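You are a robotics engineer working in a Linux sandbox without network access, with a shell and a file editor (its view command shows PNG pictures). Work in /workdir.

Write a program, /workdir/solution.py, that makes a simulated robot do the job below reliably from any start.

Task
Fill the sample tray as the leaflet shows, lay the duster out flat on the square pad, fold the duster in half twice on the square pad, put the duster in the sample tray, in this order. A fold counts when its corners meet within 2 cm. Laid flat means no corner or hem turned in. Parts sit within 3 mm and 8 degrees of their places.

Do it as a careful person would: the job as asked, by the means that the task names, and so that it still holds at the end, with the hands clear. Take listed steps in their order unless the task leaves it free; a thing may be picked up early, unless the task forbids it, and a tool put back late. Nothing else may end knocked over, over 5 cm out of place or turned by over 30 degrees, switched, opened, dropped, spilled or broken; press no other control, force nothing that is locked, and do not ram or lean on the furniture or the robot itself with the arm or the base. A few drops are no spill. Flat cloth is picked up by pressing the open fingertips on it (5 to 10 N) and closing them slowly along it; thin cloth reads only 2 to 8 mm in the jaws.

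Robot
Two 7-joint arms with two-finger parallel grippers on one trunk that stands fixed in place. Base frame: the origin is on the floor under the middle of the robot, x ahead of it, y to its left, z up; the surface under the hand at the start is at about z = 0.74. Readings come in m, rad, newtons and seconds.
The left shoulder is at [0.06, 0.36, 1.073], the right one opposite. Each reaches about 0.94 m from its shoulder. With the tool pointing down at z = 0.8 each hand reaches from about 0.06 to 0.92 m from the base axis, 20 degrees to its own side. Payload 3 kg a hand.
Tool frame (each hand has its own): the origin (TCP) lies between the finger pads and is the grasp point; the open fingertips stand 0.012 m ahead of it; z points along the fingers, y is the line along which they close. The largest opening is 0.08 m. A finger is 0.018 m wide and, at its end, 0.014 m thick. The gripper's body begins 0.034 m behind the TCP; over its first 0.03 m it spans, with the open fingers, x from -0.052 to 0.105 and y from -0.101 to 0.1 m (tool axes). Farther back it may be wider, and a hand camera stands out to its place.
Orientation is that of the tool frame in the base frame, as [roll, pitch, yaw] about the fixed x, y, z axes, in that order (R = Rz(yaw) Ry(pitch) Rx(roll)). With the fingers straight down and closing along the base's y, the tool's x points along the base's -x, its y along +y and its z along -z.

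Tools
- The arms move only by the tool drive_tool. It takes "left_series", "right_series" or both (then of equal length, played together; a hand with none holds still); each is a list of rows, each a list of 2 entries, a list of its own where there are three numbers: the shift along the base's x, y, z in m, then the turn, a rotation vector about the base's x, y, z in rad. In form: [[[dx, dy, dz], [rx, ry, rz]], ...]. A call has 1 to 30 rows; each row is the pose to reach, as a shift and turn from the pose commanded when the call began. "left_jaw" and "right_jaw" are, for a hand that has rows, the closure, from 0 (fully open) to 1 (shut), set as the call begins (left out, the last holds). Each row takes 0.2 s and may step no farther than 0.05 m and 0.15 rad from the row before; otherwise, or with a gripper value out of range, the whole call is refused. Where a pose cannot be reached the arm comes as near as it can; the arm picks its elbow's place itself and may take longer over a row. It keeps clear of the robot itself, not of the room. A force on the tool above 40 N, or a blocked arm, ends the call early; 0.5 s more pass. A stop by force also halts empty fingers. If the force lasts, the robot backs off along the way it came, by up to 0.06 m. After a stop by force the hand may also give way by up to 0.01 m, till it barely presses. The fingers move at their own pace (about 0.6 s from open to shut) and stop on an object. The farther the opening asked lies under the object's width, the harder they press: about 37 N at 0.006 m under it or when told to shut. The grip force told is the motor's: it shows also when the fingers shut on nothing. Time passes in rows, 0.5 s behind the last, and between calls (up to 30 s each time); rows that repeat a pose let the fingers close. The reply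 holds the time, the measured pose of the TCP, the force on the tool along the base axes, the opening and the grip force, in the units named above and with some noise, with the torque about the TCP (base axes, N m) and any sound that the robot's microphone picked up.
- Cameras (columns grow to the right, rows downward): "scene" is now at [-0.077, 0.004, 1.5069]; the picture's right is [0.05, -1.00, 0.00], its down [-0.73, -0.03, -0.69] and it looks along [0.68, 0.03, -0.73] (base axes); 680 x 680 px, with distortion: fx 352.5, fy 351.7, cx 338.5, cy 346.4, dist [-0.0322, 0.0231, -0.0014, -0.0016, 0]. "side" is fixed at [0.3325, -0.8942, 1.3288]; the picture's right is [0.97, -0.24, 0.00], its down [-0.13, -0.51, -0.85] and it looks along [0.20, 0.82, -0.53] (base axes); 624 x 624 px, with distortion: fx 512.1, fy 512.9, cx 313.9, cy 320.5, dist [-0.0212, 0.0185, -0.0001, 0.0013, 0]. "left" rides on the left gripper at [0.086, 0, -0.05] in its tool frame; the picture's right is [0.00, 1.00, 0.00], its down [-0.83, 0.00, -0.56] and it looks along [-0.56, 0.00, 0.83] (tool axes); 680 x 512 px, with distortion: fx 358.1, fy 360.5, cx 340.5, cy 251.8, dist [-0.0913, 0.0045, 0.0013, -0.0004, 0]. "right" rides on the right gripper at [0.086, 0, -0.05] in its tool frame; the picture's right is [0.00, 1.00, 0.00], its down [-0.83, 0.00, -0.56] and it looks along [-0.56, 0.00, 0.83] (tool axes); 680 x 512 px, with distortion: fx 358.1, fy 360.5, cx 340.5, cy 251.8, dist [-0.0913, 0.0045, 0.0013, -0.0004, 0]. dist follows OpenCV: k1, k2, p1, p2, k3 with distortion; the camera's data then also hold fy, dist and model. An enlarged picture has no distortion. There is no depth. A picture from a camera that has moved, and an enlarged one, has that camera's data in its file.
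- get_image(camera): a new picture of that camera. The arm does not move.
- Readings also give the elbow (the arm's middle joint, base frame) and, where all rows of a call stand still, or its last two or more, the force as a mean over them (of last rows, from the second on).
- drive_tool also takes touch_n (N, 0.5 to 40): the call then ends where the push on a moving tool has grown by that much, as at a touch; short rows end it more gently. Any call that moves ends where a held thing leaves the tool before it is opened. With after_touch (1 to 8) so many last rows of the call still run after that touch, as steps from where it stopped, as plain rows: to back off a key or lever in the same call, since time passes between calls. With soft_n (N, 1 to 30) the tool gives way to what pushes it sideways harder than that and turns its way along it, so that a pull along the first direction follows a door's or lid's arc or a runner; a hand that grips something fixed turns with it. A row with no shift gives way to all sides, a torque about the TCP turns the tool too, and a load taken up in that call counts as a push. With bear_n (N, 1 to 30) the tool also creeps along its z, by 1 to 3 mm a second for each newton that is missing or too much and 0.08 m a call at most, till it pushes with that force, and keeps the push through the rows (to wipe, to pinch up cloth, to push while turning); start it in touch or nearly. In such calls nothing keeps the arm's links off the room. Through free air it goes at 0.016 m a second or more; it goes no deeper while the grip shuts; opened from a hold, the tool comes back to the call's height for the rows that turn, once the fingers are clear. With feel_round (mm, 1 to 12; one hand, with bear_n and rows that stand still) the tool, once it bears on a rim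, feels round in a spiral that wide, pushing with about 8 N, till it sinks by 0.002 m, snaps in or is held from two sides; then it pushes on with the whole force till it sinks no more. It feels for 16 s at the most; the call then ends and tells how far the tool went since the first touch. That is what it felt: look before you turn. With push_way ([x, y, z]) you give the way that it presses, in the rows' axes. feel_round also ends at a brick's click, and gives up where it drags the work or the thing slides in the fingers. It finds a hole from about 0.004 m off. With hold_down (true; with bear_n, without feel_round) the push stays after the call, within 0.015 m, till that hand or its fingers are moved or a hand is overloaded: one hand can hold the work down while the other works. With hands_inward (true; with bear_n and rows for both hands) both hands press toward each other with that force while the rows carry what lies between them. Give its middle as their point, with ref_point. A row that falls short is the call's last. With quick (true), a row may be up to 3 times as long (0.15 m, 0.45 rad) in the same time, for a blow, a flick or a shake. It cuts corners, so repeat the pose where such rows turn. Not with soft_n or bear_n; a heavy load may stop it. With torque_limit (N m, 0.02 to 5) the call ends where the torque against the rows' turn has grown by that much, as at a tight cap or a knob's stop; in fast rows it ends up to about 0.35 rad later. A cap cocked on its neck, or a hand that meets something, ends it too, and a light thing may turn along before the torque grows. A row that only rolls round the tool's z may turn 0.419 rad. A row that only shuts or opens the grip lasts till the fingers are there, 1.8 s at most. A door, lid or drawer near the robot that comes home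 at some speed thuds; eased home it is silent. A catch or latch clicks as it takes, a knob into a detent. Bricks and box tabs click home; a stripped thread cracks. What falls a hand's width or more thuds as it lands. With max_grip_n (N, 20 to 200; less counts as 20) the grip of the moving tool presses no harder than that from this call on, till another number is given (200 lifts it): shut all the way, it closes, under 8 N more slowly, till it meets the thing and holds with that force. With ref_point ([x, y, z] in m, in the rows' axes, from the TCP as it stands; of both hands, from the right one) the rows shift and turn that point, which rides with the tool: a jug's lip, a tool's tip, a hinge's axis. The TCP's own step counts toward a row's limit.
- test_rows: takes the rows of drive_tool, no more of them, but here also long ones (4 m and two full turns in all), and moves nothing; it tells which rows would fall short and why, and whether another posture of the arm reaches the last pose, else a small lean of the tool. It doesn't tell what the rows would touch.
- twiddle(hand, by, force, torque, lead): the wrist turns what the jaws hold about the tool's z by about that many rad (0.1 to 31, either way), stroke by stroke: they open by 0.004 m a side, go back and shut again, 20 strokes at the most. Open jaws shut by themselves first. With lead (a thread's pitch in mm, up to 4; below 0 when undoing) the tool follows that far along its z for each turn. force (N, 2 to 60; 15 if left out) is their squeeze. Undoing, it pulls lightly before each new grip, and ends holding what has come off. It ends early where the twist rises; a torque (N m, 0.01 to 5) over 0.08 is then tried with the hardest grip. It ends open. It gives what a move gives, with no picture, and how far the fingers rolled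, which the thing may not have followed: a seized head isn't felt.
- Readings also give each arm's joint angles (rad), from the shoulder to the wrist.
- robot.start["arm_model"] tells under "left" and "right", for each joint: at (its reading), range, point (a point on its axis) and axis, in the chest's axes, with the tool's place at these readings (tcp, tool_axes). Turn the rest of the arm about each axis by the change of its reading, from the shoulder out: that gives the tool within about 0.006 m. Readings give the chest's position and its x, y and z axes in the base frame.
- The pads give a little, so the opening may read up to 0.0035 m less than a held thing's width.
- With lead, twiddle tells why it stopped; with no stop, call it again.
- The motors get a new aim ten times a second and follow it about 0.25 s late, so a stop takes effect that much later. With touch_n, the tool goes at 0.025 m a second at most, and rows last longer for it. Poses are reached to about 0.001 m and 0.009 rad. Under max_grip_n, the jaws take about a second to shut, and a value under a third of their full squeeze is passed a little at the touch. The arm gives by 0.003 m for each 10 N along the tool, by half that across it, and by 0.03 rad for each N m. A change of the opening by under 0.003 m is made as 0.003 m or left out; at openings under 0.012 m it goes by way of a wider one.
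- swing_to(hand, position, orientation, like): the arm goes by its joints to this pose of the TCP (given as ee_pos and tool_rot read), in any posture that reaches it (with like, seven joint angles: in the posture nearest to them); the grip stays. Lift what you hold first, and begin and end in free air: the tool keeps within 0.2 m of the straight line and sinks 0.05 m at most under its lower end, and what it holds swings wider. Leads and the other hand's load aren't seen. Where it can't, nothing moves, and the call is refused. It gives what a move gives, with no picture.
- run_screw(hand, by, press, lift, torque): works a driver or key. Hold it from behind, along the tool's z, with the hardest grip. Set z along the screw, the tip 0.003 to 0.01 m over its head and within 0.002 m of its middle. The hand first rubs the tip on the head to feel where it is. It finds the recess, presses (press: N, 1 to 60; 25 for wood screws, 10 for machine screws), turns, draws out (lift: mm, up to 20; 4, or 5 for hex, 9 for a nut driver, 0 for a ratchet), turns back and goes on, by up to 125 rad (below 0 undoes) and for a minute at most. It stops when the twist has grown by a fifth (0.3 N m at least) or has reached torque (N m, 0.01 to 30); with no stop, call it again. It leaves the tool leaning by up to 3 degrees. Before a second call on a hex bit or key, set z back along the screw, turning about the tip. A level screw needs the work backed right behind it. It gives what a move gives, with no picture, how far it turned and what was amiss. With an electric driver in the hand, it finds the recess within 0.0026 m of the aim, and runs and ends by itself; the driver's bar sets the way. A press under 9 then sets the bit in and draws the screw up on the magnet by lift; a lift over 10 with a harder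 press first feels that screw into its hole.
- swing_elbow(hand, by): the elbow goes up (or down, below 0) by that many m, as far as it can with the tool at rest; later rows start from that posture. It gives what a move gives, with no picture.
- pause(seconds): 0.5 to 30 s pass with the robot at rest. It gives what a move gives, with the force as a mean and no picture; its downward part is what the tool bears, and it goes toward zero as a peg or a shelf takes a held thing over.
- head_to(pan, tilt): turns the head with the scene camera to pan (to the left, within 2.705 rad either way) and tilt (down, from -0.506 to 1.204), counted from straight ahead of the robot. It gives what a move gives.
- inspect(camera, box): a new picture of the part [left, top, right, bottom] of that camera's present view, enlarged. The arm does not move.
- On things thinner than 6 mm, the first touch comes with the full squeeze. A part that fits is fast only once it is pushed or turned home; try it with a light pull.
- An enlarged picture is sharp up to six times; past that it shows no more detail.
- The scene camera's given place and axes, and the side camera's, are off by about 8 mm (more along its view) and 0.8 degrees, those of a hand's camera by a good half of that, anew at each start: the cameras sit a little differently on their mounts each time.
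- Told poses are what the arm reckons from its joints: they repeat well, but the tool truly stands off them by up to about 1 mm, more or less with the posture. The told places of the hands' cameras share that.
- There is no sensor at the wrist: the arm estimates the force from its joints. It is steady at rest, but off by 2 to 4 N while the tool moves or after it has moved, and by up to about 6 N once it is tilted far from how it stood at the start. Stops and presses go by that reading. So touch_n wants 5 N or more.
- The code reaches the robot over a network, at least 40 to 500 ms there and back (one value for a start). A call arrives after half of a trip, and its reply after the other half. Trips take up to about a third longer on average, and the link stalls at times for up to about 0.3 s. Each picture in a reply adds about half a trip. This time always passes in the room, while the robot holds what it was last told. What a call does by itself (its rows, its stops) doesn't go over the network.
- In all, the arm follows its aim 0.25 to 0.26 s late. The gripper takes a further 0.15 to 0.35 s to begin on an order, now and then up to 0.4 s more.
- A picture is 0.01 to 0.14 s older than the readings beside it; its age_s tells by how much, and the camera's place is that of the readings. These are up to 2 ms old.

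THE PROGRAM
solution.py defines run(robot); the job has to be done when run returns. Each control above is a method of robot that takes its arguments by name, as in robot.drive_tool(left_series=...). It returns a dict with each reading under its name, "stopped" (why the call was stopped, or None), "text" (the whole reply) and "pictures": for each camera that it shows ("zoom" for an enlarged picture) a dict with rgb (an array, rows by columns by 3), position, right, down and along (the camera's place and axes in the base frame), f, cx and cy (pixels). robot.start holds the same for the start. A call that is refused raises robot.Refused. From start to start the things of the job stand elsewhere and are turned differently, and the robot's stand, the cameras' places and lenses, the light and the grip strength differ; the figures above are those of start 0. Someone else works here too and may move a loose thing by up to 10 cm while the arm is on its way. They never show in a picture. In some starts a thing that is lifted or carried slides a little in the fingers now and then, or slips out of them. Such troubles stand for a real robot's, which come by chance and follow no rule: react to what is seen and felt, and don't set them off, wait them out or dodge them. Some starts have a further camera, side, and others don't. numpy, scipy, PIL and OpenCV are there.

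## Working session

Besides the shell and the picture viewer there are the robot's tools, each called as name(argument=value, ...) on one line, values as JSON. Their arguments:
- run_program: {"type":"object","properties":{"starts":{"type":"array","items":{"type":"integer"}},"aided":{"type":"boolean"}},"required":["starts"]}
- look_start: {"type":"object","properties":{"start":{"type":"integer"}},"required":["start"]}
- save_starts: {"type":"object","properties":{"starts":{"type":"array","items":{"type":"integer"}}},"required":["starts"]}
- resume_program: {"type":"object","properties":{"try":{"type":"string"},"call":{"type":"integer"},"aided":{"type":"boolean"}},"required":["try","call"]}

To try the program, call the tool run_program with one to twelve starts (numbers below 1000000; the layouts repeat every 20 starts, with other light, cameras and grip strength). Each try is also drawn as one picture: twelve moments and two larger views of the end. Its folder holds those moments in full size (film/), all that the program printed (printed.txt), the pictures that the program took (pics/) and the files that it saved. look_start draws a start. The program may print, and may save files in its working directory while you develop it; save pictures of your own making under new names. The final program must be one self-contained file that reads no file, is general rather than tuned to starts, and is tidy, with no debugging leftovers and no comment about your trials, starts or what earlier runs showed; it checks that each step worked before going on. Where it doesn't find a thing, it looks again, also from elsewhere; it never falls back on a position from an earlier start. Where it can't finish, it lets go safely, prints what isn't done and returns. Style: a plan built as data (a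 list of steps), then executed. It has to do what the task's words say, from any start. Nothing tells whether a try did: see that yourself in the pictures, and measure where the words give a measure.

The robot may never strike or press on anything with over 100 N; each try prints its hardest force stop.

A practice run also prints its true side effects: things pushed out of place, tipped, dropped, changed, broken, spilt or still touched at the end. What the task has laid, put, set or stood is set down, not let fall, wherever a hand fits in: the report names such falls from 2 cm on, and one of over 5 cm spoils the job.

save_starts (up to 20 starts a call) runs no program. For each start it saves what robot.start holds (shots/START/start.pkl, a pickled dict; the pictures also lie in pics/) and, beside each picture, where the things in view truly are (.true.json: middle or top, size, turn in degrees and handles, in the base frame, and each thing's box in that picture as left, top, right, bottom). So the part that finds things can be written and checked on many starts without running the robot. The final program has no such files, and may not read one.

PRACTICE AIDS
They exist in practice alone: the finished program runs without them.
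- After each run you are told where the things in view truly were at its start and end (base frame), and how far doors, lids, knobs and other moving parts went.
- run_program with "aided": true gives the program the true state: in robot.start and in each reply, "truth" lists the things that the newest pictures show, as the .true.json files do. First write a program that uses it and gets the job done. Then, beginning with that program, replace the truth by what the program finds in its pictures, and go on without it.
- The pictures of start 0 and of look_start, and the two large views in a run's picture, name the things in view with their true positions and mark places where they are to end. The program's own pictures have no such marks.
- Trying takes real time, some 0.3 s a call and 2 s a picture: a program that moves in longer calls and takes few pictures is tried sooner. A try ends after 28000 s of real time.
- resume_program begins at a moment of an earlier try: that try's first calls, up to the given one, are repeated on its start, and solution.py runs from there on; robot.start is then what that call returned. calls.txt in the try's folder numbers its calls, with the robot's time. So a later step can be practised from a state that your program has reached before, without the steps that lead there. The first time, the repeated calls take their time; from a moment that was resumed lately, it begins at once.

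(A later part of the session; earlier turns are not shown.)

```bash
cd /workdir; cat src/g_cloth.py
```

```text
# ---------------------------------------------------------------- handling the duster

PRESS_Z = TABLE_Z + 0.020
HOVER_Z = TABLE_Z + 0.060
X, Y = np.eye(2)

# inset: from the cloth's edge to the middle between the fingers; least: the opening that shows a good hold.
Pinch = namedtuple("Pinch", "opening inset force least")
HEAP_PINCH = Pinch(opening=0.035, inset=0.014, force=8, least=0.0008)
EDGE_PINCH = Pinch(opening=0.032, inset=0.009, force=7, least=0.0008)

# length: of the cloth under the hands; travel: of the hands as they come down; low, lean: how they end.
Landing = namedtuple("Landing", "length travel low lean")
SHEET_LANDING = Landing(length=0.256, travel=0.31, low=0.033, lean=0.38)
SPREAD_LANDING = Landing(length=0.23, travel=0.27, low=0.033, lean=0.3)


def home(job):
    """The frame in which the duster is to lie: on the pad, a little toward where both hands work best."""
    return np.array([*placed((np.clip(0.55 - job.pad[0], -0.018, 0.018), 0.0), job.pad), job.pad[2]])


def workable(job, hand, pose, opening):
    """The pose, tilted into reach with the fingertips level; None if it is out of reach or close to other things."""
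    pose = eased(hand, pose, heading(pose.yaw), most=0.4)
    if pose is None or clearance(job, pose, opening, None) <= 0:
        return None
    off_walls = max(box_gap(job.tray, TRAY_HALF, pose.position), -box_gap(bay_frame(job), BAY_HALF, pose.position))
    return pose if off_walls > 0.025 + opening / 2 else None


def one_hand(hand, place, closing, like=None):
    """A pose at place whose fingers close along a direction."""
    like = easy_yaw(hand, place) if like is None else like
    return Pose(at_height(place, PRESS_Z), nearest_angle(bearing(closing) + np.pi / 2, like, np.pi))


def in_line(middle, along, span, z=PRESS_Z):
    """Poses for both hands, back to back and span apart along a direction that runs from the right to the left one."""
    yaw = nearest_angle(bearing(along), np.pi / 2)
    return {hand: Pose(at_height(middle + along * OUTWARD[hand] * span / 2, z), yaw - np.pi * (hand == "left"))
            for hand in HANDS}


def by_hand(stations):
    return {hand: [station[hand] for station in stations] for hand in stations[0]}


def hand_span(job):
    return distance(*(job.body.pose(hand).position for hand in HANDS))


def holds(job, hand, least=0.0008):
    return least < job.body.opening(hand) < 0.02


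def press(job, poses, opening, force, slant=None):
    """Bring the fingertips down on the cloth; with slant, they stroke onto it along that shift (one for each hand)."""
    slant = slant or dict.fromkeys(poses, np.zeros(2))
    stations = [{hand: pose.shifted(at_height(-slant[hand] * back, high)) for hand, pose in poses.items()}
                for back, high in ((1.0, 0.045), (1.0, 0.012), (0.3, 0.004), (0.0, 0.0))]
    rise(job, poses, HOVER_Z)
    if not (job.body.drive(by_hand(stations[:1]), opening=opening) and job.body.drive(by_hand(stations[1:]), step=0.017)):
        raise Trouble("the hands cannot get down to the duster")
    job.body.stay(poses, 7, bear_n=force)


def pinch(job, poses, how, inward=None):
    """Press the open fingertips on the cloth and close them slowly along it.

    With inward, the finger on that side stays where it is and the other one comes to it, so that no layer is dragged.
    """
    body, poses = job.body, {hand: workable(job, hand, pose, how.opening) for hand, pose in poses.items()}
    if not all(poses.values()):
        raise Trouble("the duster cannot be pinched where it lies")
    press(job, poses, how.opening, how.force)
    if inward is None:
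        body.stay(poses, 3, opening=0.0, bear_n=how.force)
    else:
        widths = np.linspace(how.opening, 0.012, 6)
        for width, narrower in zip(widths, [*widths[1:], 0.0]):
            body.stay(poses, 2, narrower, at_height(inward * min(width - narrower, 0.008) / 2, 0.0), bear_n=how.force)
    body.drive({hand: [body.pose(hand).shifted(UP * 0.012)] for hand in poses}, step=0.006, opening=0.0)
    if not all(holds(job, hand, how.least) for hand in poses):
        raise Trouble("the pinch did not take the cloth")


def carry(job, stations, step=0.03, settle=0):
    """Move the hands that hold the cloth."""
    if not job.body.drive(by_hand(stations), step=step, settle=settle):
        raise Trouble("the duster slipped or the hands were stopped")
    if not all(holds(job, hand) for hand in stations[0]):
        raise Trouble("the duster slipped")


def land(job, lifted, ends, way, how):
    """Lift the cloth till it hangs, then draw it out along a direction, shallow at first so that no hem turns under."""
    def station(part, high):
        return {hand: Pose(at_height(pose.position[:2] + way * how.travel * (part - 1), TABLE_Z + high),
                           pose.yaw, way * how.lean * max(part, 0)) for hand, pose in ends.items()}

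    carry(job, [lifted, station(-0.05, how.length + 0.025)], settle=3)
    carry(job, [station(part, how.length - (how.length - how.low) * part ** 2) for part in np.linspace(0, 1, 9)], 0.025)


def drag(job, ends, force=4):
    """Move the hands that press on the cloth."""
    job.body.drive({hand: [pose.level(job.body.pose(hand).position[2])] for hand, pose in ends.items()},
                   step=0.015, bear_n=force)
    rise(job, ends, HOVER_Z)


def let_go(job, hands, opening=0.035):
    job.body.stay(hands, 2, opening=opening)
    rise(job, hands, HOVER_Z + 0.01)


def lay_aside(job):
    """After a mishap: lower what is still held onto the pad and let go."""
    holding = [hand for hand in HANDS if holds(job, hand)]
    routes = {hand: [job.body.pose(hand)] for hand in holding}
    if len(holding) == 1 and routes[holding[0]][0].position[2] > HOVER_Z:
        pose = routes[holding[0]][0]
        park(job, *set(HANDS) - set(holding))
        routes[holding[0]] = [pose.at(at_height(job.pad + [0, 0.03, 0], pose.position[2]))]
    if holding:
        job.body.drive({hand: poses + [poses[-1].level(min(poses[-1].position[2], TABLE_Z + 0.04))]
                        for hand, poses in routes.items()}, step=0.03)
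        let_go(job, holding)
    rise(job, HANDS, HOVER_Z)


# ---------------------------------------------------------------- opening the duster out

HEM_SPOT = 0.08
SHORT_TRAIL, LONG_TRAIL = 0.245, 0.305


def hem_spots(shape):
    """Indices into the outline that are likely to lie on a hem, a little way from a corner; the likeliest first."""
    options = []
    for corner, way in product(shape.corners, (1, -1)):
        straight = distance(shape.straight_from(corner, way, 0.006), corner.place)
        along = np.clip(straight - 0.015, 0.045, HEM_SPOT)
        worth = corner.clean + 4 * min(straight, 0.09) - (straight > DUSTER_SIDE)
        options.append((-worth, int(corner.index + way * along / shape.STEP) % len(shape.points)))
    return [index for _, index in sorted(options)] + list(range(0, len(shape.points), 20))


def fetch(job, shape):
    """Bring the duster back to the pad from on the tray or beyond it."""
    spots = sorted(Grid(shape.middle, 0.15, 0.02).points(0.0).reshape(-1, 3)[:, :2], key=shape.depth, reverse=True)
    poses = (one_hand("right", spot, X).shifted(UP * 0.01) for spot in spots if shape.depth(spot) > 0.01)
    pose = next((pose for pose in poses if workable(job, "right", pose, HEAP_PINCH.opening)), None)
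    if pose is None:
        raise Trouble("the duster is out of reach")
    park(job, "left")
    pinch(job, {"right": pose}, HEAP_PINCH)
    carry(job, [{"right": pose.level(TABLE_Z + 0.32)}])
    lay_aside(job)


def lift_and_trail(job, shape, spots):
    """Hang the duster from the left hand, by the first of these spots that it can pinch, and lay it down in a trail."""
    poses = (one_hand("left", shape.points[i] + shape.inward(i) * HEAP_PINCH.inset, shape.inward(i)) for i in spots)
    pose = next((pose for pose in poses if workable(job, "left", pose, HEAP_PINCH.opening)), None)
    if pose is None:
        raise Trouble("the duster is out of reach")
    pinch(job, {"left": pose}, HEAP_PINCH)
    far_left = max(job.pad[1] - 0.1, 0.0)
    x, y = np.clip(job.pad[0] - 0.05, 0.43, 0.52 - 0.3 * far_left), job.pad[1] - 0.25 * far_left
    yaw = nearest_angle(-np.pi / 2, pose.yaw)
    carry(job, [{"left": station} for station in (
        Pose(at_height((pose.position[:2] + shape.middle) / 2, TABLE_Z + 0.21), pose.yaw),
        Pose(at_height(shape.middle, TABLE_Z + 0.41), pose.yaw), Pose([x, y - 0.09, TABLE_Z + 0.41], yaw))],
        step=0.04, settle=3)
    carry(job, [{"left": Pose([x, y + aside, TABLE_Z + high], yaw)}
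                for aside, high in ((-0.08, 0.35), (0.03, 0.29), (0.26, 0.07), (0.32, 0.045))])


def see_trail(job):
    """The trail's tip, which is a corner of the duster, the way into the cloth from there, and the trail's length."""
    held = job.body.pose("left").position[:2]
    view = look_from(job, "right", looking_pose(at_height(held - [0, 0.27], TABLE_Z), 0.30, np.pi / 2, 0.35))
    shape = duster_shape(view, held - [0, 0.2], 0.25)
    if shape is None:
        raise Trouble("the duster's trail is not in sight")
    tip = shape.points[np.argmax(np.linalg.norm(shape.points - held, axis=1))]
    near_tip = shape.points[np.linalg.norm(shape.points - tip, axis=1) < 0.04]
    print('  NOTE trail', round(distance(tip, held), 3))
    return tip, unit(near_tip.mean(0) - tip), distance(tip, held)


def spread_across(job, tip, inward, length):
    """Take the trail's tip too, stretch the duster between the hands and lay it down so that a hem faces the robot."""
    poses = [one_hand("right", tip + inward * 0.018, closing, np.pi / 2) for closing in (normal(inward), X)]
    pose = next((pose for pose in poses if workable(job, "right", pose, HEAP_PINCH.opening)), poses[0])
    pinch(job, {"right": pose}, HEAP_PINCH)
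    way, end = heading(-0.4), np.array([max(job.pad[0] + 0.04, 0.62), job.pad[1] + 0.05])
    start = end - way * SPREAD_LANDING.travel
    carry(job, [{hand: job.body.pose(hand).level(TABLE_Z + 0.13) for hand in HANDS},
                in_line(start, normal(way), length - 0.035, TABLE_Z + 0.26)])
    job.body.drive(by_hand([in_line(start, normal(way), 0.40, TABLE_Z + 0.26)]), step=0.005, touch_n=5)
    span = hand_span(job) - 0.008
    land(job, in_line(start, normal(way), span, TABLE_Z + 0.26), in_line(end, normal(way), span), way, SPREAD_LANDING)
    let_go(job, HANDS)
    return end - way * 0.09


def open_out(job, shape, attempt):
    """Trail the duster till it hangs by a hem near a corner, then spread it; gives the place where it lies.

    A short trail is a bundle, which falls open when hung by its tip; a long one hangs by a corner.
    """
    spots = hem_spots(shape)[attempt // 2 % 3:]
    for _ in range(4):
        lift_and_trail(job, shape, spots)
        tip, inward, length = see_trail(job)
        if SHORT_TRAIL < length < LONG_TRAIL:
            return spread_across(job, tip, inward, length)
        let_go(job, ["left"])
        shape = look_at_duster(job, tip + Y * length / 2)
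        spots = np.argsort(np.abs(np.linalg.norm(shape.points - tip, axis=1) - HEM_SPOT * (length > SHORT_TRAIL)))
    return shape.middle


def best_edge(job, shape):
    """Poses for pinching the straight edge that is most likely a whole hem, and its inward way; or None."""
    options = []
    for corner, way, turn in product(shape.corners, (1, -1), (1, -1)):
        end = shape.straight_from(corner, way)
        length, along = distance(end, corner.place), unit(end - corner.place)
        partners = [other.clean for other in shape.corners if distance(other.place, end) < 0.02]
        is_hem = corner.clean > 0.25 and length > 0.17 or partners and 0.23 < length < DUSTER_SIDE + 0.005
        inward = normal(along) * way
        poses = in_line((corner.place + end) / 2 + inward * EDGE_PINCH.inset, along * turn, length - 0.028)
        if is_hem and along[1] * turn > (0.5 if length < 0.24 else 0.25) and \
                all(workable(job, hand, pose, EDGE_PINCH.opening) for hand, pose in poses.items()):
            worth = length + 0.1 * (corner.clean + max(partners, default=0)) + 0.03 * along[1] * turn
            options.append((worth, poses, inward))
    return max(options, key=lambda option: option[0])[1:] if options else None


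def lay_out(job, poses, inward):
    """Lift the duster by an edge and draw it down onto the pad, the other side up, which undoes the pinch's crease."""
    pinch(job, poses, EDGE_PINCH)
    right, left = (poses[hand].position[:2] for hand in ("right", "left"))
    along, span, travel = unit(left - right), distance(left, right), SHEET_LANDING.travel
    way = X * np.sign(inward @ -normal(along))
    start = np.clip(home(job)[:2] + way * (0.125 - travel), [0.31, -np.inf], [0.82, np.inf])
    land(job, in_line((left + right) / 2 + inward * 0.05, along, span, TABLE_Z + 0.2),
         in_line(start + way * travel, Y, span), way, SHEET_LANDING)
    let_go(job, HANDS)


# ---------------------------------------------------------------- smoothing the duster

def inside(shape, spot, depth=0.016):
    """A spot of the shape's frame, drawn toward the middle till it lies on the cloth."""
    return next((spot * part for part in np.arange(1, 0.3, -0.03)
                 if shape.depth(placed(spot * part, shape.frame)) > depth), spot * 0.3)


def comb(job, shape, goal):
    """Draw the duster forward or back by its two leading corners, which unrolls what is turned under behind."""
    way = np.sign(goal[0] - shape.frame[0]) or 1.0
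    short = DUSTER_SIDE / 2 - shape.half
    spots = {hand: inside(shape, (shape.half - 0.024) * [way, OUTWARD[hand]]) for hand in HANDS}
    starts = {hand: Pose(at_height(placed(spot, shape.frame), PRESS_Z), -OUTWARD[hand] * np.pi / 2 + shape.frame[2])
              for hand, spot in spots.items()}
    wider = np.clip(short[1], 0.0, 0.010) + 0.001
    ends = {hand: Pose(at_height(placed(spot + [way * short[0], OUTWARD[hand] * wider], goal), PRESS_Z),
                       -OUTWARD[hand] * np.pi / 2 + goal[2]) for hand, spot in spots.items()}
    if min(box_gap(job.tray, TRAY_HALF, pose.position) for pose in starts.values()) < 0.03:
        raise Trouble("the duster lies too close to the tray")
    press(job, starts, 0.0, 4, {hand: np.array([way * 0.035, OUTWARD[hand] * 0.02]) for hand in HANDS})
    drag(job, ends)


def draw_sideways(job, shape, goal):
    """Draw the duster left or right by its leading edge."""
    way = np.sign(goal[1] - shape.frame[1]) or 1.0
    spot = Y * way * (shape.half[1] - 0.03)
    start = Pose(at_height(placed(spot, shape.frame), PRESS_Z), shape.frame[2] - np.pi / 2)
    end = Pose(at_height(placed(Y * way * (DUSTER_SIDE / 2 - 0.03), goal), PRESS_Z), goal[2] - np.pi / 2)
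    if box_gap(job.tray, TRAY_HALF, start.position) < 0.03:
        raise Trouble("the duster lies too close to the tray")
    press(job, {"left": start}, MAX_OPENING, 5)
    drag(job, {"left": end}, 5)


def brush(job, shape, axis):
    """Sweep the fingertips outward over two opposite edges, just above the cloth, which turns hems out."""
    for way, share in product((1, -1), (1, -1)):
        out = placed(axis * way, (0, 0, shape.frame[2]))
        edge = placed(axis * way * shape.half + normal(axis) * share * (shape.half @ np.abs(normal(axis)) - 0.062), shape.frame)
        start, end = (one_hand("left", edge + out * ahead, normal(out), -0.8) for ahead in (-0.06, 0.03))
        end = eased("left", end, heading(end.yaw), 0.4)
        if end and clearance(job, end, MAX_OPENING, None) > 0.002:
            start = end.at(start.position)
            job.body.move("left", start.level(HOVER_Z), opening=MAX_OPENING)
            job.body.move("left", start, end, end.level(HOVER_Z), step=0.02)


def iron_corners(job, shape):
    """Stroke each blunt corner outward, just above the cloth, and press its crease flat."""
    for way, tip in zip(SQUARE, shape.tips):
        corner, out = placed(way * shape.half, shape.frame), unit(placed(way, (0, 0, shape.frame[2])))
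        end = eased("left", one_hand("left", corner - out * 0.012, out))
        if tip.clean < 0.55 and end and workable(job, "left", end, 0.0):
            start = end.at(at_height(corner - out * (0.045 + 2 * max(0.0, -shape.depth(corner))), PRESS_Z + 0.003))
            press(job, {"left": start}, 0.0, 4)
            z = job.body.pose("left").position[2] + 0.003
            job.body.move("left", start.level(z), end.level(z), step=0.01)
            job.body.stay(["left"], 7, bear_n=10)
            job.body.move("left", end.shifted(at_height(out * 0.004, 0.045)))


def comb_lengthwise(job, shape):
    comb(job, shape, home(job) + [0.07 if job.pad[0] < 0.57 else -0.065, 0, 0])


def comb_sideways(job, shape):
    draw_sideways(job, shape, home(job) + [0, 0.07, 0])


def brush_lengthwise(job, shape):
    brush(job, shape, X)


def brush_sideways(job, shape):
    brush(job, shape, Y)


def is_flat(shape):
    """Whether the outline is the whole square, with sharp corners and straight hems."""
    return (shape.spread > 0.955 and shape.sides.min() > DUSTER_SIDE - 0.011 and shape.notch < 0.011
            and min(tip.clean for tip in shape.tips) > 0.35)


def is_squarish(shape):
    return shape.spread > 0.8 and shape.spread * DUSTER_SIDE ** 2 > 0.88 * 4 * shape.half.prod()


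def on_pad(job, shape):
    return box_gap(job.pad, PAD_HALF, shape.points).max() < -0.003


def next_smoothing(shape, done):
    """The smoothing move that this shape calls for, the least tried one first."""
    short = shape.sides < DUSTER_SIDE - 0.009
    lengthwise, sideways = short[[0, 2]].any() or not short.any(), short[[1, 3]].any() or not short.any()
    blunt = min(tip.clean for tip in shape.tips) < 0.45 and shape.spread > 0.92
    moves = [move for move, wanted in ((iron_corners, blunt), (comb_lengthwise, lengthwise), (comb_sideways, sideways),
                                       (brush_lengthwise, lengthwise), (brush_sideways, sideways)) if wanted]
    return min(moves, key=done.count)


def lay_flat(job):
    """Open the duster out and smooth it till it lies flat on the pad."""
    near, smoothed, layings, trails = spot_duster(job), [], 0, 0
    for _ in range(45):
        shape = look_at_duster(job, near)
        near, off = job.pad[:2], shape.frame - home(job)
        if is_flat(shape) and on_pad(job, shape):
            return
        try:
            if within(job.tray, shape.middle)[1] < TRAY_HALF[1] + 0.02:
                fetch(job, shape)
            elif is_squarish(shape) and abs(off[1]) > max(abs(off[0]), 0.03):
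                draw_sideways(job, shape, home(job))
            elif is_squarish(shape) and (is_flat(shape) or abs(off[0]) > 0.04):
                comb(job, shape, home(job))
            elif is_squarish(shape) and len(smoothed) < 5:
                smoothed.append(next_smoothing(shape, smoothed))
                print('  DO', smoothed[-1].__name__)
                smoothed[-1](job, shape)
            elif layings < (4 if shape.spread > 0.62 else 1) and (edge := best_edge(job, shape)):
                smoothed, layings = [], layings + 1
                print('  DO lay')
                lay_out(job, *edge)
            else:
                smoothed, layings, trails = [], 0, trails + 1
                print('  DO trail')
                near = open_out(job, shape, trails - 1)
        except Trouble as trouble:
            print("Laying the duster out:", trouble)
            lay_aside(job)
    raise Trouble("it will not lie flat")
```

```bash
cd /workdir; cat src/h_fold.py src/i_plan.py
```

```text
# ---------------------------------------------------------------- folding the duster

# margin: from a corner to the pinch, along the edge; dip: of the outer finger; flap: from the hand to the edge once
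# that is unrolled; pucker: how far the pinch draws the corner in; top: the height of the folded cloth.
Fold = namedtuple("Fold", "pinch margin dip lean high flap pucker top")
FIRST_FOLD = Fold(Pinch(0.036, 0.011, 7, 0.0008), margin=0.045, dip=0.0, lean=0.2, high=0.004, flap=0.024, pucker=0.003, top=PAD_Z + 0.005)
SECOND_FOLD = Fold(Pinch(0.046, 0.016, 11, 0.0025), margin=0.06, dip=0.05, lean=0.6, high=0.015, flap=0.038, pucker=0.0, top=PAD_Z + 0.010)
STRIP = np.array([DUSTER_SIDE / 2, DUSTER_SIDE])
PACKET = np.array([DUSTER_SIDE / 2, DUSTER_SIDE / 2])


def measures(shape, size, slack=0.013):
    """Whether the outline is that of neatly stacked layers of this length and width."""
    over = 2 * shape.half - size
    return over.max() < slack and over.min() > -0.012 and shape.spread * DUSTER_SIDE ** 2 > 0.9 * size.prod()


def skimming(hand, pose, opening, z):
    """The pose, leaned into reach, with its lowest fingertip at height z."""
    pose = eased(hand, pose.level(z + FINGERTIP)) or pose
    return pose.shifted(UP * (z - (pose.position + pose.rotation.apply(hand_points(opening)))[:, 2].min()))


def arc(start, end, height, parts):
    """Stations along an arch between two poses of each hand."""
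    return [{hand: start[hand].toward(end[hand], (part + (1 - np.cos(np.pi * part)) / 2) / 2)
             .shifted(UP * height * np.sin(np.pi * part)) for hand in start} for part in parts]


def fold_over(job, shape, routes, fold):
    """Carry an edge over onto the opposite one; routes gives each hand the tip it moves and the tip that is to meet."""
    body, tips = job.body, np.array([tip.place for tip in shape.tips])
    ahead = unit(sum(tips[last] - tips[first] for first, last in routes.values()))
    sides = {hand: normal(ahead) * np.sign(normal(ahead) @ (shape.middle - tips[first]))
             for hand, (first, _) in routes.items()}
    yaws = {hand: nearest_angle(bearing(sides[hand]), easy_yaw(hand, shape.middle)) for hand in routes}

    def beside(hand, corner, back, inward, lean=0.0):
        return Pose(at_height(corner - ahead * back + sides[hand] * inward, PRESS_Z + 0.002), yaws[hand], ahead * lean)

    def over(corners, back, high, lean=0.0):
        return {hand: skimming(hand, beside(hand, corner, back, fold.margin - fold.pucker, lean), 0.03, fold.top + high)
                for hand, corner in corners.items()}

    grips = {hand: beside(hand, tips[first], 0.0, fold.margin) for hand, (first, _) in routes.items()}
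    grips = {hand: pose.at(at_height(shape.edge_at(pose.position[:2], ahead) + ahead * fold.pinch.inset, pose.position[2]))
             for hand, pose in grips.items()}
    body.robot.cloth('before'); print('  TIPS', tips.ravel())
    pinch(job, {hand: pose._replace(lean=-ahead * fold.dip) for hand, pose in grips.items()}, fold.pinch, ahead)
    body.robot.cloth('pinched')
    start = {hand: body.pose(hand) for hand in routes}
    resting = {hand: tips[last] for hand, (_, last) in routes.items()}
    for lean, parts in ((0.0, np.arange(1, 7) / 10), (fold.lean, np.arange(7, 11) / 10)):
        carry(job, arc(start, over(resting, fold.flap, fold.high, lean), 0.075 - fold.high / 2, parts), settle=1)
    body.close_up("scene", at_height(shape.frame, CLOTH_Z), 0.17); body.robot.cloth('held')
    body.stay(routes, 2, opening=0.03)
    body.robot.cloth('opened')
    body.drive(by_hand([over(resting, fold.flap - 0.012, 0.002), over(resting, -0.02, 0.002)]), step=0.008)
    body.robot.cloth('swept')
    press(job, {hand: skimming(hand, beside(hand, corner, 0.022, 0.028), 0.0, fold.top + 0.002)
                for hand, corner in resting.items()}, 0.0, 8, dict.fromkeys(routes, ahead * 0.03))
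    rise(job, routes, HOVER_Z + 0.02)


def fold_once(job):
    """Fold the near half onto the far one, with both hands."""
    unwind(job, 0.25)
    fold_over(job, job.duster, {"right": (0, 1), "left": (3, 2)}, FIRST_FOLD)
    shape = look_at_duster(job, job.pad[:2])
    if not (measures(shape, STRIP) and on_pad(job, shape)):
        raise Trouble("the corners do not meet")


def fold_twice(job):
    """Fold the right half of the strip onto the left one, so that the second fold faces the tray."""
    park(job, "right")
    fold_over(job, job.duster, {"left": (1, 2)}, SECOND_FOLD)
    shape = look_at_duster(job, job.pad[:2])
    if not (measures(shape, PACKET) and on_pad(job, shape)):
        raise Trouble("the corners do not meet")


# ---------------------------------------------------------------- putting the duster away

PACKET_PINCH = Pinch(opening=0.046, inset=0.016, force=9, least=0.0025)
PACKET_ASKEW = 0.4


def look_in_bay(job):
    """The duster's outline in the tray's bay, seen from above by the right camera."""
    clear_hands(job)
    park(job, "left")
    bay = bay_frame(job)
    view = look_from(job, "right", looking_pose(at_height(bay, TABLE_Z), 0.3, 0.0, 0.15))
    shape = duster_shape(view, bay, 0.25, TRAY_FLOOR_Z + 0.012)
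    job.body.robot.seen(shape)
    if shape is None or box_gap(bay, BAY_HALF, shape.middle) > -0.03:
        raise Trouble("it is not in the bay")
    job.duster = shape
    return shape


def stow(job):
    """Take the packet where its two folds meet, so that no layer can slide, and draw it over the wall into the bay."""
    body, shape = job.body, job.duster
    inward = heading(shape.frame[2] + np.pi / 2 - PACKET_ASKEW)
    place = shape.edge_at(placed(0.012 - shape.half, shape.frame), inward) + inward * PACKET_PINCH.inset
    start = Pose(at_height(place, PRESS_Z + 0.003), shape.frame[2] - PACKET_ASKEW, -inward * 0.05)
    end = Pose(at_height(placed((-0.035, -0.055), bay_frame(job)), TRAY_FLOOR_Z + 0.02), job.tray[2] - PACKET_ASKEW - 0.25)
    stations = [start.toward(end, part).level(TABLE_Z + high).shifted([aside, 0, 0])._replace(lean=-inward * lean)
                for part, high, aside, lean in ((0.08, 0.065, 0, 0.3), (0.8, 0.065, 0.03, 0.3), (0.93, 0.04, 0.015, 0.2))]
    hand, other = ("right", "left") if arm_span("right", start) < 0.71 else ("left", "right")
    park(job, other)
    pinch(job, {hand: start}, PACKET_PINCH, inward)
    body.robot.cloth('pinched')
    carry(job, [{hand: station} for station in stations + [end]], step=0.02)
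    body.robot.cloth('carried')
    body.stay([hand], 3, opening=0.04)


def in_bay(job, shape):
    return box_gap(bay_frame(job), BAY_HALF, shape.points).max() < -0.002


def settle(job):
    """Draw the packet clear of the bay's walls and press its loose corners down."""
    shape = look_in_bay(job)
    for _ in range(3):
        if not in_bay(job, shape):
            press(job, {"right": Pose(at_height(shape.frame, PRESS_Z + 0.012), shape.frame[2])}, 0.07, 5)
            drag(job, {"right": Pose(at_height(bay_frame(job), PRESS_Z), job.tray[2])}, 5)
            shape = look_in_bay(job)
    out = heading(shape.frame[2] + np.pi / 2)
    pose = Pose(at_height(placed(shape.half - [0.04, 0.025], shape.frame), PRESS_Z + 0.012), bearing(out))
    if box_gap(bay_frame(job), BAY_HALF, pose.position) < -0.04:
        press(job, {"right": pose}, 0.04, 9, {"right": out * 0.03})
        shape = look_in_bay(job)
    if not (in_bay(job, shape) and measures(shape, PACKET, 0.03)):
        raise Trouble("it does not lie folded in the bay")
# ---------------------------------------------------------------- the plan

# recover: what frees the hands after a mishap; back_to: the action to take up again then, if not the step's own.
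Step = namedtuple("Step", "name action recover back_to tries", defaults=(None, None, 3))

PLAN = [
    Step("find the tray, the pad and the leaflet", find_furniture),
    Step("measure the tray", measure_tray, back_to=find_furniture),
    Step("measure the leaflet", measure_leaflet, back_to=find_furniture),
    Step("find the parts", find_parts),
    *[Step(f"seat the {part.name}", partial(seat_part, part=part), free_hand, find_parts, 4) for part in PARTS],
    Step("check the filled tray", check_parts, back_to=find_parts),
    Step("measure the pad", measure_pad, find_furniture),
    Step("lay the duster flat on the pad", lay_flat, lay_aside),
    Step("fold the duster in half", fold_once, lay_aside, lay_flat, 5),
    Step("fold the duster in half again", fold_twice, lay_aside, lay_flat, 5),
    Step("put the duster in the tray", stow, lay_aside, lay_flat),
    Step("settle the duster in the tray", settle, lay_aside, lay_flat),
]


def worked(name, action, job):
    """Carry out an action; tells whether it worked."""
    try:
        action(job)
    except Trouble as trouble:
        print(f"Could not {name}: {trouble}.")
        return False
    return True


def execute(plan, job):
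    """Work through a plan, going back after a mishap; gives the steps that remain undone."""
    failures, index = Counter(), 0
    while index < len(plan):
        step = plan[index]
        print('STEP', step.name, job.body.robot.n)
        if worked(step.name, step.action, job):
            index += 1
            continue
        failures[step.name] += 1
        if step.recover:
            worked("recover from that", step.recover, job)
        if failures[step.name] == step.tries:
            break
        index = [other.action for other in plan].index(step.back_to or step.action)
    return plan[index:]


def run(robot):
    job = Job(robot)
    undone = execute(PLAN, job)
    worked("clear the hands", lambda job: park(job, *HANDS), job)
    print("Not done: " + "; ".join(step.name for step in undone) + "." if undone else "The job is done.")
```

```bash
cd /workdir; cat src/f_shape.py; cat dev/devlib.py; cat dev/e15.py; cat dev/e16.py
```

```text
# ---------------------------------------------------------------- seeing the duster

DUSTER_SIDE = 0.267
DUSTER_HUE = np.radians(54)
CLOTH_Z = TABLE_Z + 0.004
FINGERS_ROW, FINGERS_GAP = 0.70, (0.30, 0.68)
Corner = namedtuple("Corner", "place inward clean index")


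def is_orange(view, points):
    """Which of a grid of points show the duster's colour."""
    colour = lab(cv2.GaussianBlur(view.sample(points), (0, 0), 0.8))
    chroma = (colour[..., 1] + 1j * colour[..., 2]) * np.exp(-1j * DUSTER_HUE)
    return (chroma.real - 2 * np.abs(chroma.imag) > 15) & view.shows(points)


def orange_patch(view, grid, z):
    """The largest patch of the duster's colour on a grid, holes filled."""
    mask = is_orange(view, grid.points(z))
    labels, count = ndimage.label(ndimage.binary_opening(ndimage.binary_closing(mask), iterations=2))
    if count == 0:
        return mask & False
    return ndimage.binary_fill_holes(labels == 1 + np.argmax(np.bincount(labels.ravel())[1:]))


def clear_of_fingers(view, points, margin=6):
    """Which points a hand's camera shows beside its own open fingers."""
    column, row = np.moveaxis(view.project(points) / view.size, -1, 0)
    return view.shows(points, margin) & ((row < FINGERS_ROW) | ((column > FINGERS_GAP[0]) & (column < FINGERS_GAP[1])))


class Shape:
    """The duster's outline seen from above: points anticlockwise, a step apart.

    The tips are in the order near right, far right, far left, near left; the sides right, far, left, near.
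    """

    STEP = 0.002

    def __init__(self, mask, grid):
        self.spread = float(mask.sum()) * (grid.cell / DUSTER_SIDE) ** 2
        self.middle = grid.place(np.argwhere(mask).mean(0))
        contour = max(cv2.findContours(np.uint8(mask), cv2.RETR_EXTERNAL, cv2.CHAIN_APPROX_NONE)[0], key=len)
        points = grid.place(ndimage.gaussian_filter1d(contour[:, 0, ::-1].astype(float), 1.5, axis=0, mode="wrap"))
        if cv2.contourArea(np.float32(points), oriented=True) < 0:
            points = points[::-1]
        points = np.vstack([points, points[:1]])
        run = np.r_[0, np.cumsum(np.linalg.norm(np.diff(points, axis=0), axis=1))]
        even = np.arange(0, run[-1], self.STEP)
        self.points = np.column_stack([np.interp(even, run, points[:, i]) for i in range(2)])
        self.corners = self._corners()
        self.frame, self.half = self._rectangle()
        self.tips = [self._tip(placed(way, (0, 0, self.frame[2]))) for way in SQUARE]
        self.sides = np.array([distance(self.tips[i].place, self.tips[(i + 1) % 4].place) for i in range(4)])
        self.notch = max(-self.depth(point) for point in outline(np.array([tip.place for tip in self.tips]), 20)[0])

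    def _rectangle(self):
        """The frame and the half sizes of the smallest rectangle round the outline."""
        middle, _, degrees = cv2.minAreaRect(np.float32(self.points))
        frame = np.array([*middle, nearest_angle(np.radians(degrees), 0, np.pi / 2)])
        return frame, np.abs(within(frame, self.points)).max(0)

    def _tip(self, way):
        """The corner that lies farthest out in a direction."""
        index = int(np.argmax(self.points @ way))
        near = [corner for corner in self.corners if distance(corner.place, self.points[index]) < 0.008]
        return near[0] if near else Corner(self.points[index], -unit(way), 0.0, index)

    def depth(self, place):
        """How far a place lies inside the outline."""
        return cv2.pointPolygonTest(np.float32(self.points * 1000), (place[0] * 1000, place[1] * 1000), True) / 1000

    def edge_at(self, place, inward):
        """Where a line through a place enters the outline."""
        aside = np.abs((self.points - place) @ normal(inward))
        near = self.points[aside < 0.009]
        depth = (near - place) @ inward
        return place + inward * np.median(depth[depth < depth.min() + 0.02]) if len(near) else place

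    def stretch(self, index, first, last):
        """The outline's points from first to last m on from an index (back, if below 0)."""
        steps = np.arange(round(abs(first) / self.STEP), round(abs(last) / self.STEP) + 1) * int(np.sign(last))
        return self.points[(index + steps) % len(self.points)]

    def inward(self, index):
        return normal(unit(self.stretch(index, 0, 0.012)[-1] - self.stretch(index, 0, -0.012)[-1]))

    def _corners(self):
        """The outline's tips; clean is 1 for a sharp right angle between straight sides."""
        ahead, behind = ((np.roll(self.points, k, 0) - self.points) @ [1, 1j] for k in (-12, 12))
        angle = np.angle(behind / ahead) % (2 * np.pi)
        corners = []
        for index in np.flatnonzero((angle < 2.3) & (angle == ndimage.minimum_filter1d(angle, 21, mode="wrap"))):
            sides = [self.stretch(index, 0.008, way * 0.045) for way in (1, -1)]
            lines = [(side.mean(0), unit(side[len(side) // 2:].mean(0) - side[:len(side) // 2].mean(0)))
                     for side in sides]
            wobble = max(np.std(side @ normal(line[1])) for side, line in zip(sides, lines))
            blunt = distance(crossing(*lines), self.points[index])
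            askew = np.arcsin(np.clip(lines[0][1] @ lines[1][1], -1, 1))
            clean = np.exp(-(askew / 0.35) ** 2 - (blunt / 0.008) ** 2 - (wobble / 0.0025) ** 2)
            place = crossing(*lines) if blunt < 0.006 else self.points[index]
            corners.append(Corner(place, unit(lines[0][1] + lines[1][1]), float(clean), int(index)))
        return corners

    def straight_from(self, corner, way, slack=0.012):
        """The far end of the straight stretch of outline that leaves a corner."""
        side = self.stretch(corner.index, 0, way * 1.1 * DUSTER_SIDE) - corner.place
        reach = np.linalg.norm(side, axis=1)
        first = heading(bearing(corner.inward) - way * np.pi / 4)
        good = [i for i in range(10, len(side)) if reach[i] < DUSTER_SIDE + 0.01 and unit(side[i]) @ first > 0.9
                and np.abs(side[:i] @ normal(unit(side[i]))).max() < slack]
        return corner.place + side[max(good, key=lambda i: reach[i], default=10)]


def duster_shape(view, near, half=0.36, z=CLOTH_Z, cell=0.001):
    grid = Grid(near, half, cell)
    mask = orange_patch(view, grid, z)
    return Shape(mask, grid) if mask.sum() * cell ** 2 > 0.0012 else None


def spot_duster(job):
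    """Where the duster lies, roughly, by the head's camera."""
    park(job, *HANDS)
    for pan in (0.0, 0.45, -0.45):
        job.body.call("head_to", pan=pan, tilt=0.87)
        shape = duster_shape(job.body.view("scene"), WORK_MIDDLE + [0, 0.2], WORK_HALF, cell=0.003)
        if shape and shape.spread > 0.08:
            return shape.middle
    raise Trouble("the duster is not in sight")


def clings(job, hand):
    """Whether the duster hangs on a fingertip of the open, raised hand."""
    view, pose = job.body.view(hand), job.body.pose(hand)
    round_tip = Grid((0.0, 0.045), 0.014, 0.002).points(FINGERTIP + 0.003)
    share = max(is_orange(view, pose.position + (round_tip * [1, side, 1]) @ pose.rotation.as_matrix().T).mean()
                for side in (1, -1))
    if share > 0.03: print('  NOTE clings', hand, share)
    return share > 0.25


def clear_hands(job):
    """Raise the hands from the duster, and shake it off low over the table if it clings to a finger."""
    body = job.body
    hands = [hand for hand in HANDS if body.pose(hand).position[2] < TABLE_Z + 0.12]
    rise(job, hands, TABLE_Z + 0.07)
    for _ in range(3):
        if not hands:
            return
        raised = {hand: Pose(at_height(body.pose(hand).position, TABLE_Z + 0.28), body.pose(hand).yaw) for hand in hands}
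        body.drive({hand: [pose] for hand, pose in raised.items()}, opening=MAX_OPENING)
        hands = [hand for hand in hands if clings(job, hand)]
        for hand in hands:
            body.move(hand, raised[hand].level(TABLE_Z + 0.17))
            body.call("drive_tool", quick=True,
                      **{hand + "_series": [[[0, 0, dip], [0, 0, 0]] for dip in (-0.07, 0) * 3 + (0,)]})


def overhead_poses(job, near, turn):
    """The camera that can look down on a place, and the poses of both hands for that."""
    yaw = -np.pi / 2 + turn
    left = looking_pose(at_height(near + heading(yaw) * 0.07, TABLE_Z), 0.45, yaw, 0.15)
    if arm_span("left", left) < 0.72:
        aside = Pose([max(job.pad[0] - 0.08, 0.42), min(job.pad[1], near[1]) - 0.42, 0.95], np.pi / 2)
        return "left", {"left": [left], "right": [aside]}
    park(job, "left")
    return "right", {"right": [looking_pose(at_height(near, TABLE_Z), 0.42, turn, 0.2)]}


def look_at_duster(job, near):
    """The duster's whole outline, seen from above."""
    clear_hands(job)
    for attempt in range(5):
        camera, routes = overhead_poses(job, near, 0.5 * (attempt % 2))
        if job.body.drive(routes, opening=MAX_OPENING):
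            view = job.body.view(camera)
            shape = duster_shape(view, near)
            if shape and shape.spread > 0.08:
                if clear_of_fingers(view, at_height(shape.points, CLOTH_Z)).all():
                    job.duster = shape
                    job.body.robot.seen(shape)
                    unwind(job, 0.4)
                    return shape
                near = shape.frame[:2]
                continue
        near = spot_duster(job)
    raise Trouble("the duster cannot be seen whole")



# ======================= development only =======================
import os, pickle, time, traceback
_print = print
_log = []; _T0=time.time(); CAP=4200; SKIP=False
def print(*a):
    s = ' '.join(str(x) for x in a)
    with open('log.txt', 'a') as f: f.write(s + '\n')
np.set_printoptions(precision=4, suppress=True, linewidth=200)
_KNOWN = ('clock','left_','right_','chest','head pan','left joints','right joints','taken')
class Spy:
    def __init__(s, robot):
        s._r = robot; s.start = robot.start; s.Refused = robot.Refused; s.n = 0; s.truth = robot.start.get('truth'); s.last=dict(robot.start); s.npic=0
    def __getattr__(s, name):
        f = getattr(s._r, name)
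        def g(**k):
            if time.time()-_T0>CAP: raise SystemError('real time cap')
            try: r = f(**k)
            except s.Refused as e:
                print('   REFUSED', name, e); raise
            s.n += 1
            s.last.update({a:b for a,b in r.items() if a!='pictures'})
            if r.get('truth'): s.truth = r['truth']
            extra = [l.split('; the commanded')[0] for l in r['text'].split('\n') if not l.startswith(_KNOWN) and 'times; it has' not in l and 'stops so far' not in l]
            hs = [h for h in HANDS if h + '_series' in k]
            opts = {a: (round(b,3) if isinstance(b,float) else b) for a, b in k.items() if 'series' not in a}
            line = f"   [{s.n}] t={s.last['clock']} {name} {opts}"
            if name != 'test_rows':
                for h in hs: line += f" {h[0].upper()}x{len(k[h+'_series'])} {r[h+'_ee_pos']} F{r[h+'_wrist_force']} o={r[h+'_opening']}/{r[h+'_finger_force']}"
            for c, p in r.get('pictures', {}).items():
                pickle.dump(dict(p, rgb=cv2.imencode('.png', p['rgb'])[1], cam=k.get('camera'), truth=s.truth), open(f'p{s.n:03d}.pkl', 'wb'))
            print(line, *extra)
            if hs or name.startswith('swing'): open('joints.txt','a').write(f"{s.n} "+' | '.join(f"{r[h+'_joint angles']} e{r[h+'_elbow']} p{r[h+'_ee_pos']} r{r[h+'_tool_rot']}" for h in HANDS)+'\n')
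            return r
        return g
    def thing(s, name, key=None):
        for t in s.truth or []:
            if t['name'] == name and (key is None or key in t): return t
    def cloth(s, tag=''):
        t = s.thing('duster')
        if t:
            c = np.array(t['own_corners'])
            print('  TRUE', tag, 'open', t['lies_open'], 'top', t['top_z'], 'z', [int(round((q[2]-0.74)*1000)) for q in c], 'd', [int(round(1000*distance(c[i], c[j]))) for i, j in ((0,1),(1,2),(2,3),(3,0),(0,2),(1,3))], f'h{1000*max(distance(a[:2],b[:2]) for a in c for b in c):.0f}', t['own_corners'])
        return t
    def seen(s, shape):
        if shape: print(f'  SHAPE [{s.n}] t={s.last["clock"]:.0f} {shape.spread:.3f}', 'size', (shape.half*2000).round().astype(int), 'sides', (shape.sides*1000).round().astype(int), 'clean', [round(t.clean, 1) for t in shape.tips], f'n{shape.notch*1000:.0f}', shape.frame.round(3))
        s.cloth()
def dev(fn):
    def run(robot):
        t0 = time.time()
        try: fn(Spy(robot))
        except Exception:
            print(traceback.format_exc()); _print('EXC', traceback.format_exc()[-300:])
        print('real', time.time() - t0)
    return run

def variant(options):
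    for i in range(99):
        try: os.mkdir(f'/tmp/var/{i}'); break
        except FileExistsError: pass
    print('NOTE variant', i, options[i % len(options)], os.getcwd(), time.strftime('%T')); return options[i % len(options)]
measures=lambda shape,size,slack=0: abs(2*shape.half-size).max()<.035
def hooked(step):
    def act(job):
        if step.action in (fold_once,fold_twice):
            park(job,*HANDS); job.body.close_up('scene',at_height(job.duster.frame,CLOTH_Z),0.17); print('  ZOOM',job.body.robot.n)
        try: step.action(job)
        finally:
            if step.action is measure_pad: print('frames',job.tray,job.pad,job.leaflet,job.body.camera_error)
    return act
@dev
def run(robot):
    global CAP; CAP=2700
    job=Job(robot); acts={s.action:hooked(s) for s in PLAN}
    plan=[s._replace(action=acts[s.action],back_to=acts.get(s.back_to)) for s in PLAN]
    plan=[s for s in plan if 'seat' not in s.name and 'parts' not in s.name and 'filled' not in s.name]
    undone=execute(plan,job); print('NOTE undone',[s.name for s in undone])
    for i in range(4):
        if time.time()-_T0>CAP-500: break
        undone=execute(plan[-5:],job); print('NOTE undone',[s.name for s in undone])
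    park(job,*HANDS)
import random
def stow2(job):
    body, shape = job.body, job.duster
    v=random.SystemRandom().choice(('mid','mid','high')); print('  NOTE stow',v)
    askew,x,high,aside,turn=dict(mid=(0,0,.075,0,0),high=(.4,.012-shape.half[0],.115,.03,.25))[v]
    inward = heading(shape.frame[2] + np.pi / 2 - askew)
    place = shape.edge_at(placed((x,0.012 - shape.half[1]), shape.frame), inward) + inward * PACKET_PINCH.inset
    start = Pose(at_height(place, PRESS_Z + 0.003), shape.frame[2] - askew, -inward * 0.05)
    end = Pose(at_height(placed((-0.035*(v=='high'), -0.055), bay_frame(job)), TRAY_FLOOR_Z + 0.02), job.tray[2] - askew - turn)
    stations = [start.toward(end, part).level(TABLE_Z + h).shifted([a, 0, 0])._replace(lean=-inward * lean)
                for part, h, a, lean in ((0.08, 0.065, 0, 0.3), (0.4, high, aside*.45, 0.3), (0.62, high, aside*.75, 0.3), (0.8, 0.065, aside, 0.3), (0.93, 0.04, aside/2, 0.2))]
    hand, other = ("right", "left") if arm_span("right", start) < max(0.71,arm_span('left',end)) else ("left", "right")
    park(job, other)
    pinch(job, {hand: start}, PACKET_PINCH, inward)
    body.robot.cloth('pinched')
    carry(job, [{hand: station} for station in stations + [end]], step=0.02)
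    body.robot.cloth('carried')
    body.stay([hand], 3, opening=0.04)
PLAN=[s._replace(action=stow2) if s.action is stow else s for s in PLAN]
import random
R=random.SystemRandom()
def slack_round(job,shape,first):
    body=job.body
    spots=hem_spots(shape) if first else [c.index for c in sorted(shape.corners,key=lambda c:-c.clean)]+hem_spots(shape)
    for _ in range(4):
        lift_and_trail(job, shape, spots)
        tip, inward, length = see_trail(job)
        if length>SHORT_TRAIL: break
        let_go(job, ["left"]); shape = look_at_duster(job, tip + Y * length / 2)
        spots = np.argsort(np.linalg.norm(shape.points - tip, axis=1))
    poses = [one_hand("right", tip + inward * 0.018, closing, np.pi / 2) for closing in (normal(inward), X)]
    pose = next((pose for pose in poses if workable(job, "right", pose, HEAP_PINCH.opening)), poses[0])
    pinch(job, {"right": pose}, HEAP_PINCH)
    mid=np.array([np.clip(job.pad[0],.5,.58),job.pad[1]+.06]); at=lambda span,h,dx=0: in_line(mid+[dx,0],Y,span,TABLE_Z+h)
    carry(job, [{hand: body.pose(hand).level(TABLE_Z + 0.13) for hand in HANDS}, at(length-.035,.30)])
    body.drive(by_hand([at(.40,.30)]), step=0.005, touch_n=5); span=hand_span(job)-.008
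    v=R.choice('ABC'); print('  NOTE round',v,round(span,3))
    carry(job,[at(span,.32)],settle=3); body.robot.cloth('taut')
    carry(job,[at(.24,.32)],settle=3); body.robot.cloth('s24')
    carry(job,[at(.17,.32)],settle=3); body.robot.cloth('s17')
    body.call('drive_tool',quick=True,**{h+'_series':[[[0,0,d],[0,0,0]] for d in (.09,0,.09,0,.09,0,0,0,0,0)] for h in HANDS}); body.robot.cloth('bounced'); body.view('scene')
    r=span/2
    if v=='A': st=[at(.17,np.sqrt(r*r-.085**2)+.01)]+[at(2*r*np.cos(a),max(.03,r*np.sin(a)+.01)) for a in (.9,.7,.5,.3,.1)]
    if v=='B': st=[at(.17,.25,-.04)]+[at(2*r*np.cos(a),max(.03,r*np.sin(a)+.01),dx) for a,dx in ((.9,.02),(.7,.05),(.5,.07),(.3,.08),(.1,.08))]
    if v=='C': st=[at(.17,.06),at(span,.03)]
    carry(job,st,step=.045 if v=='C' else .03); body.robot.cloth('landed'); let_go(job,HANDS)
    return mid
@dev
def run(robot):
    global CAP; CAP=1000
    job=Job(robot); find_furniture(job); measure_tray(job); measure_pad(job); print('frames',job.tray,job.pad,job.leaflet,job.body.camera_error)
    near=spot_duster(job)
    for i in range(9):
        shape=look_at_duster(job,near)
        if time.time()-_T0>CAP-220: break
        try: near=slack_round(job,shape,i==0)
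        except Trouble as t: print('Laying',t); lay_aside(job); near=job.pad[:2]
```

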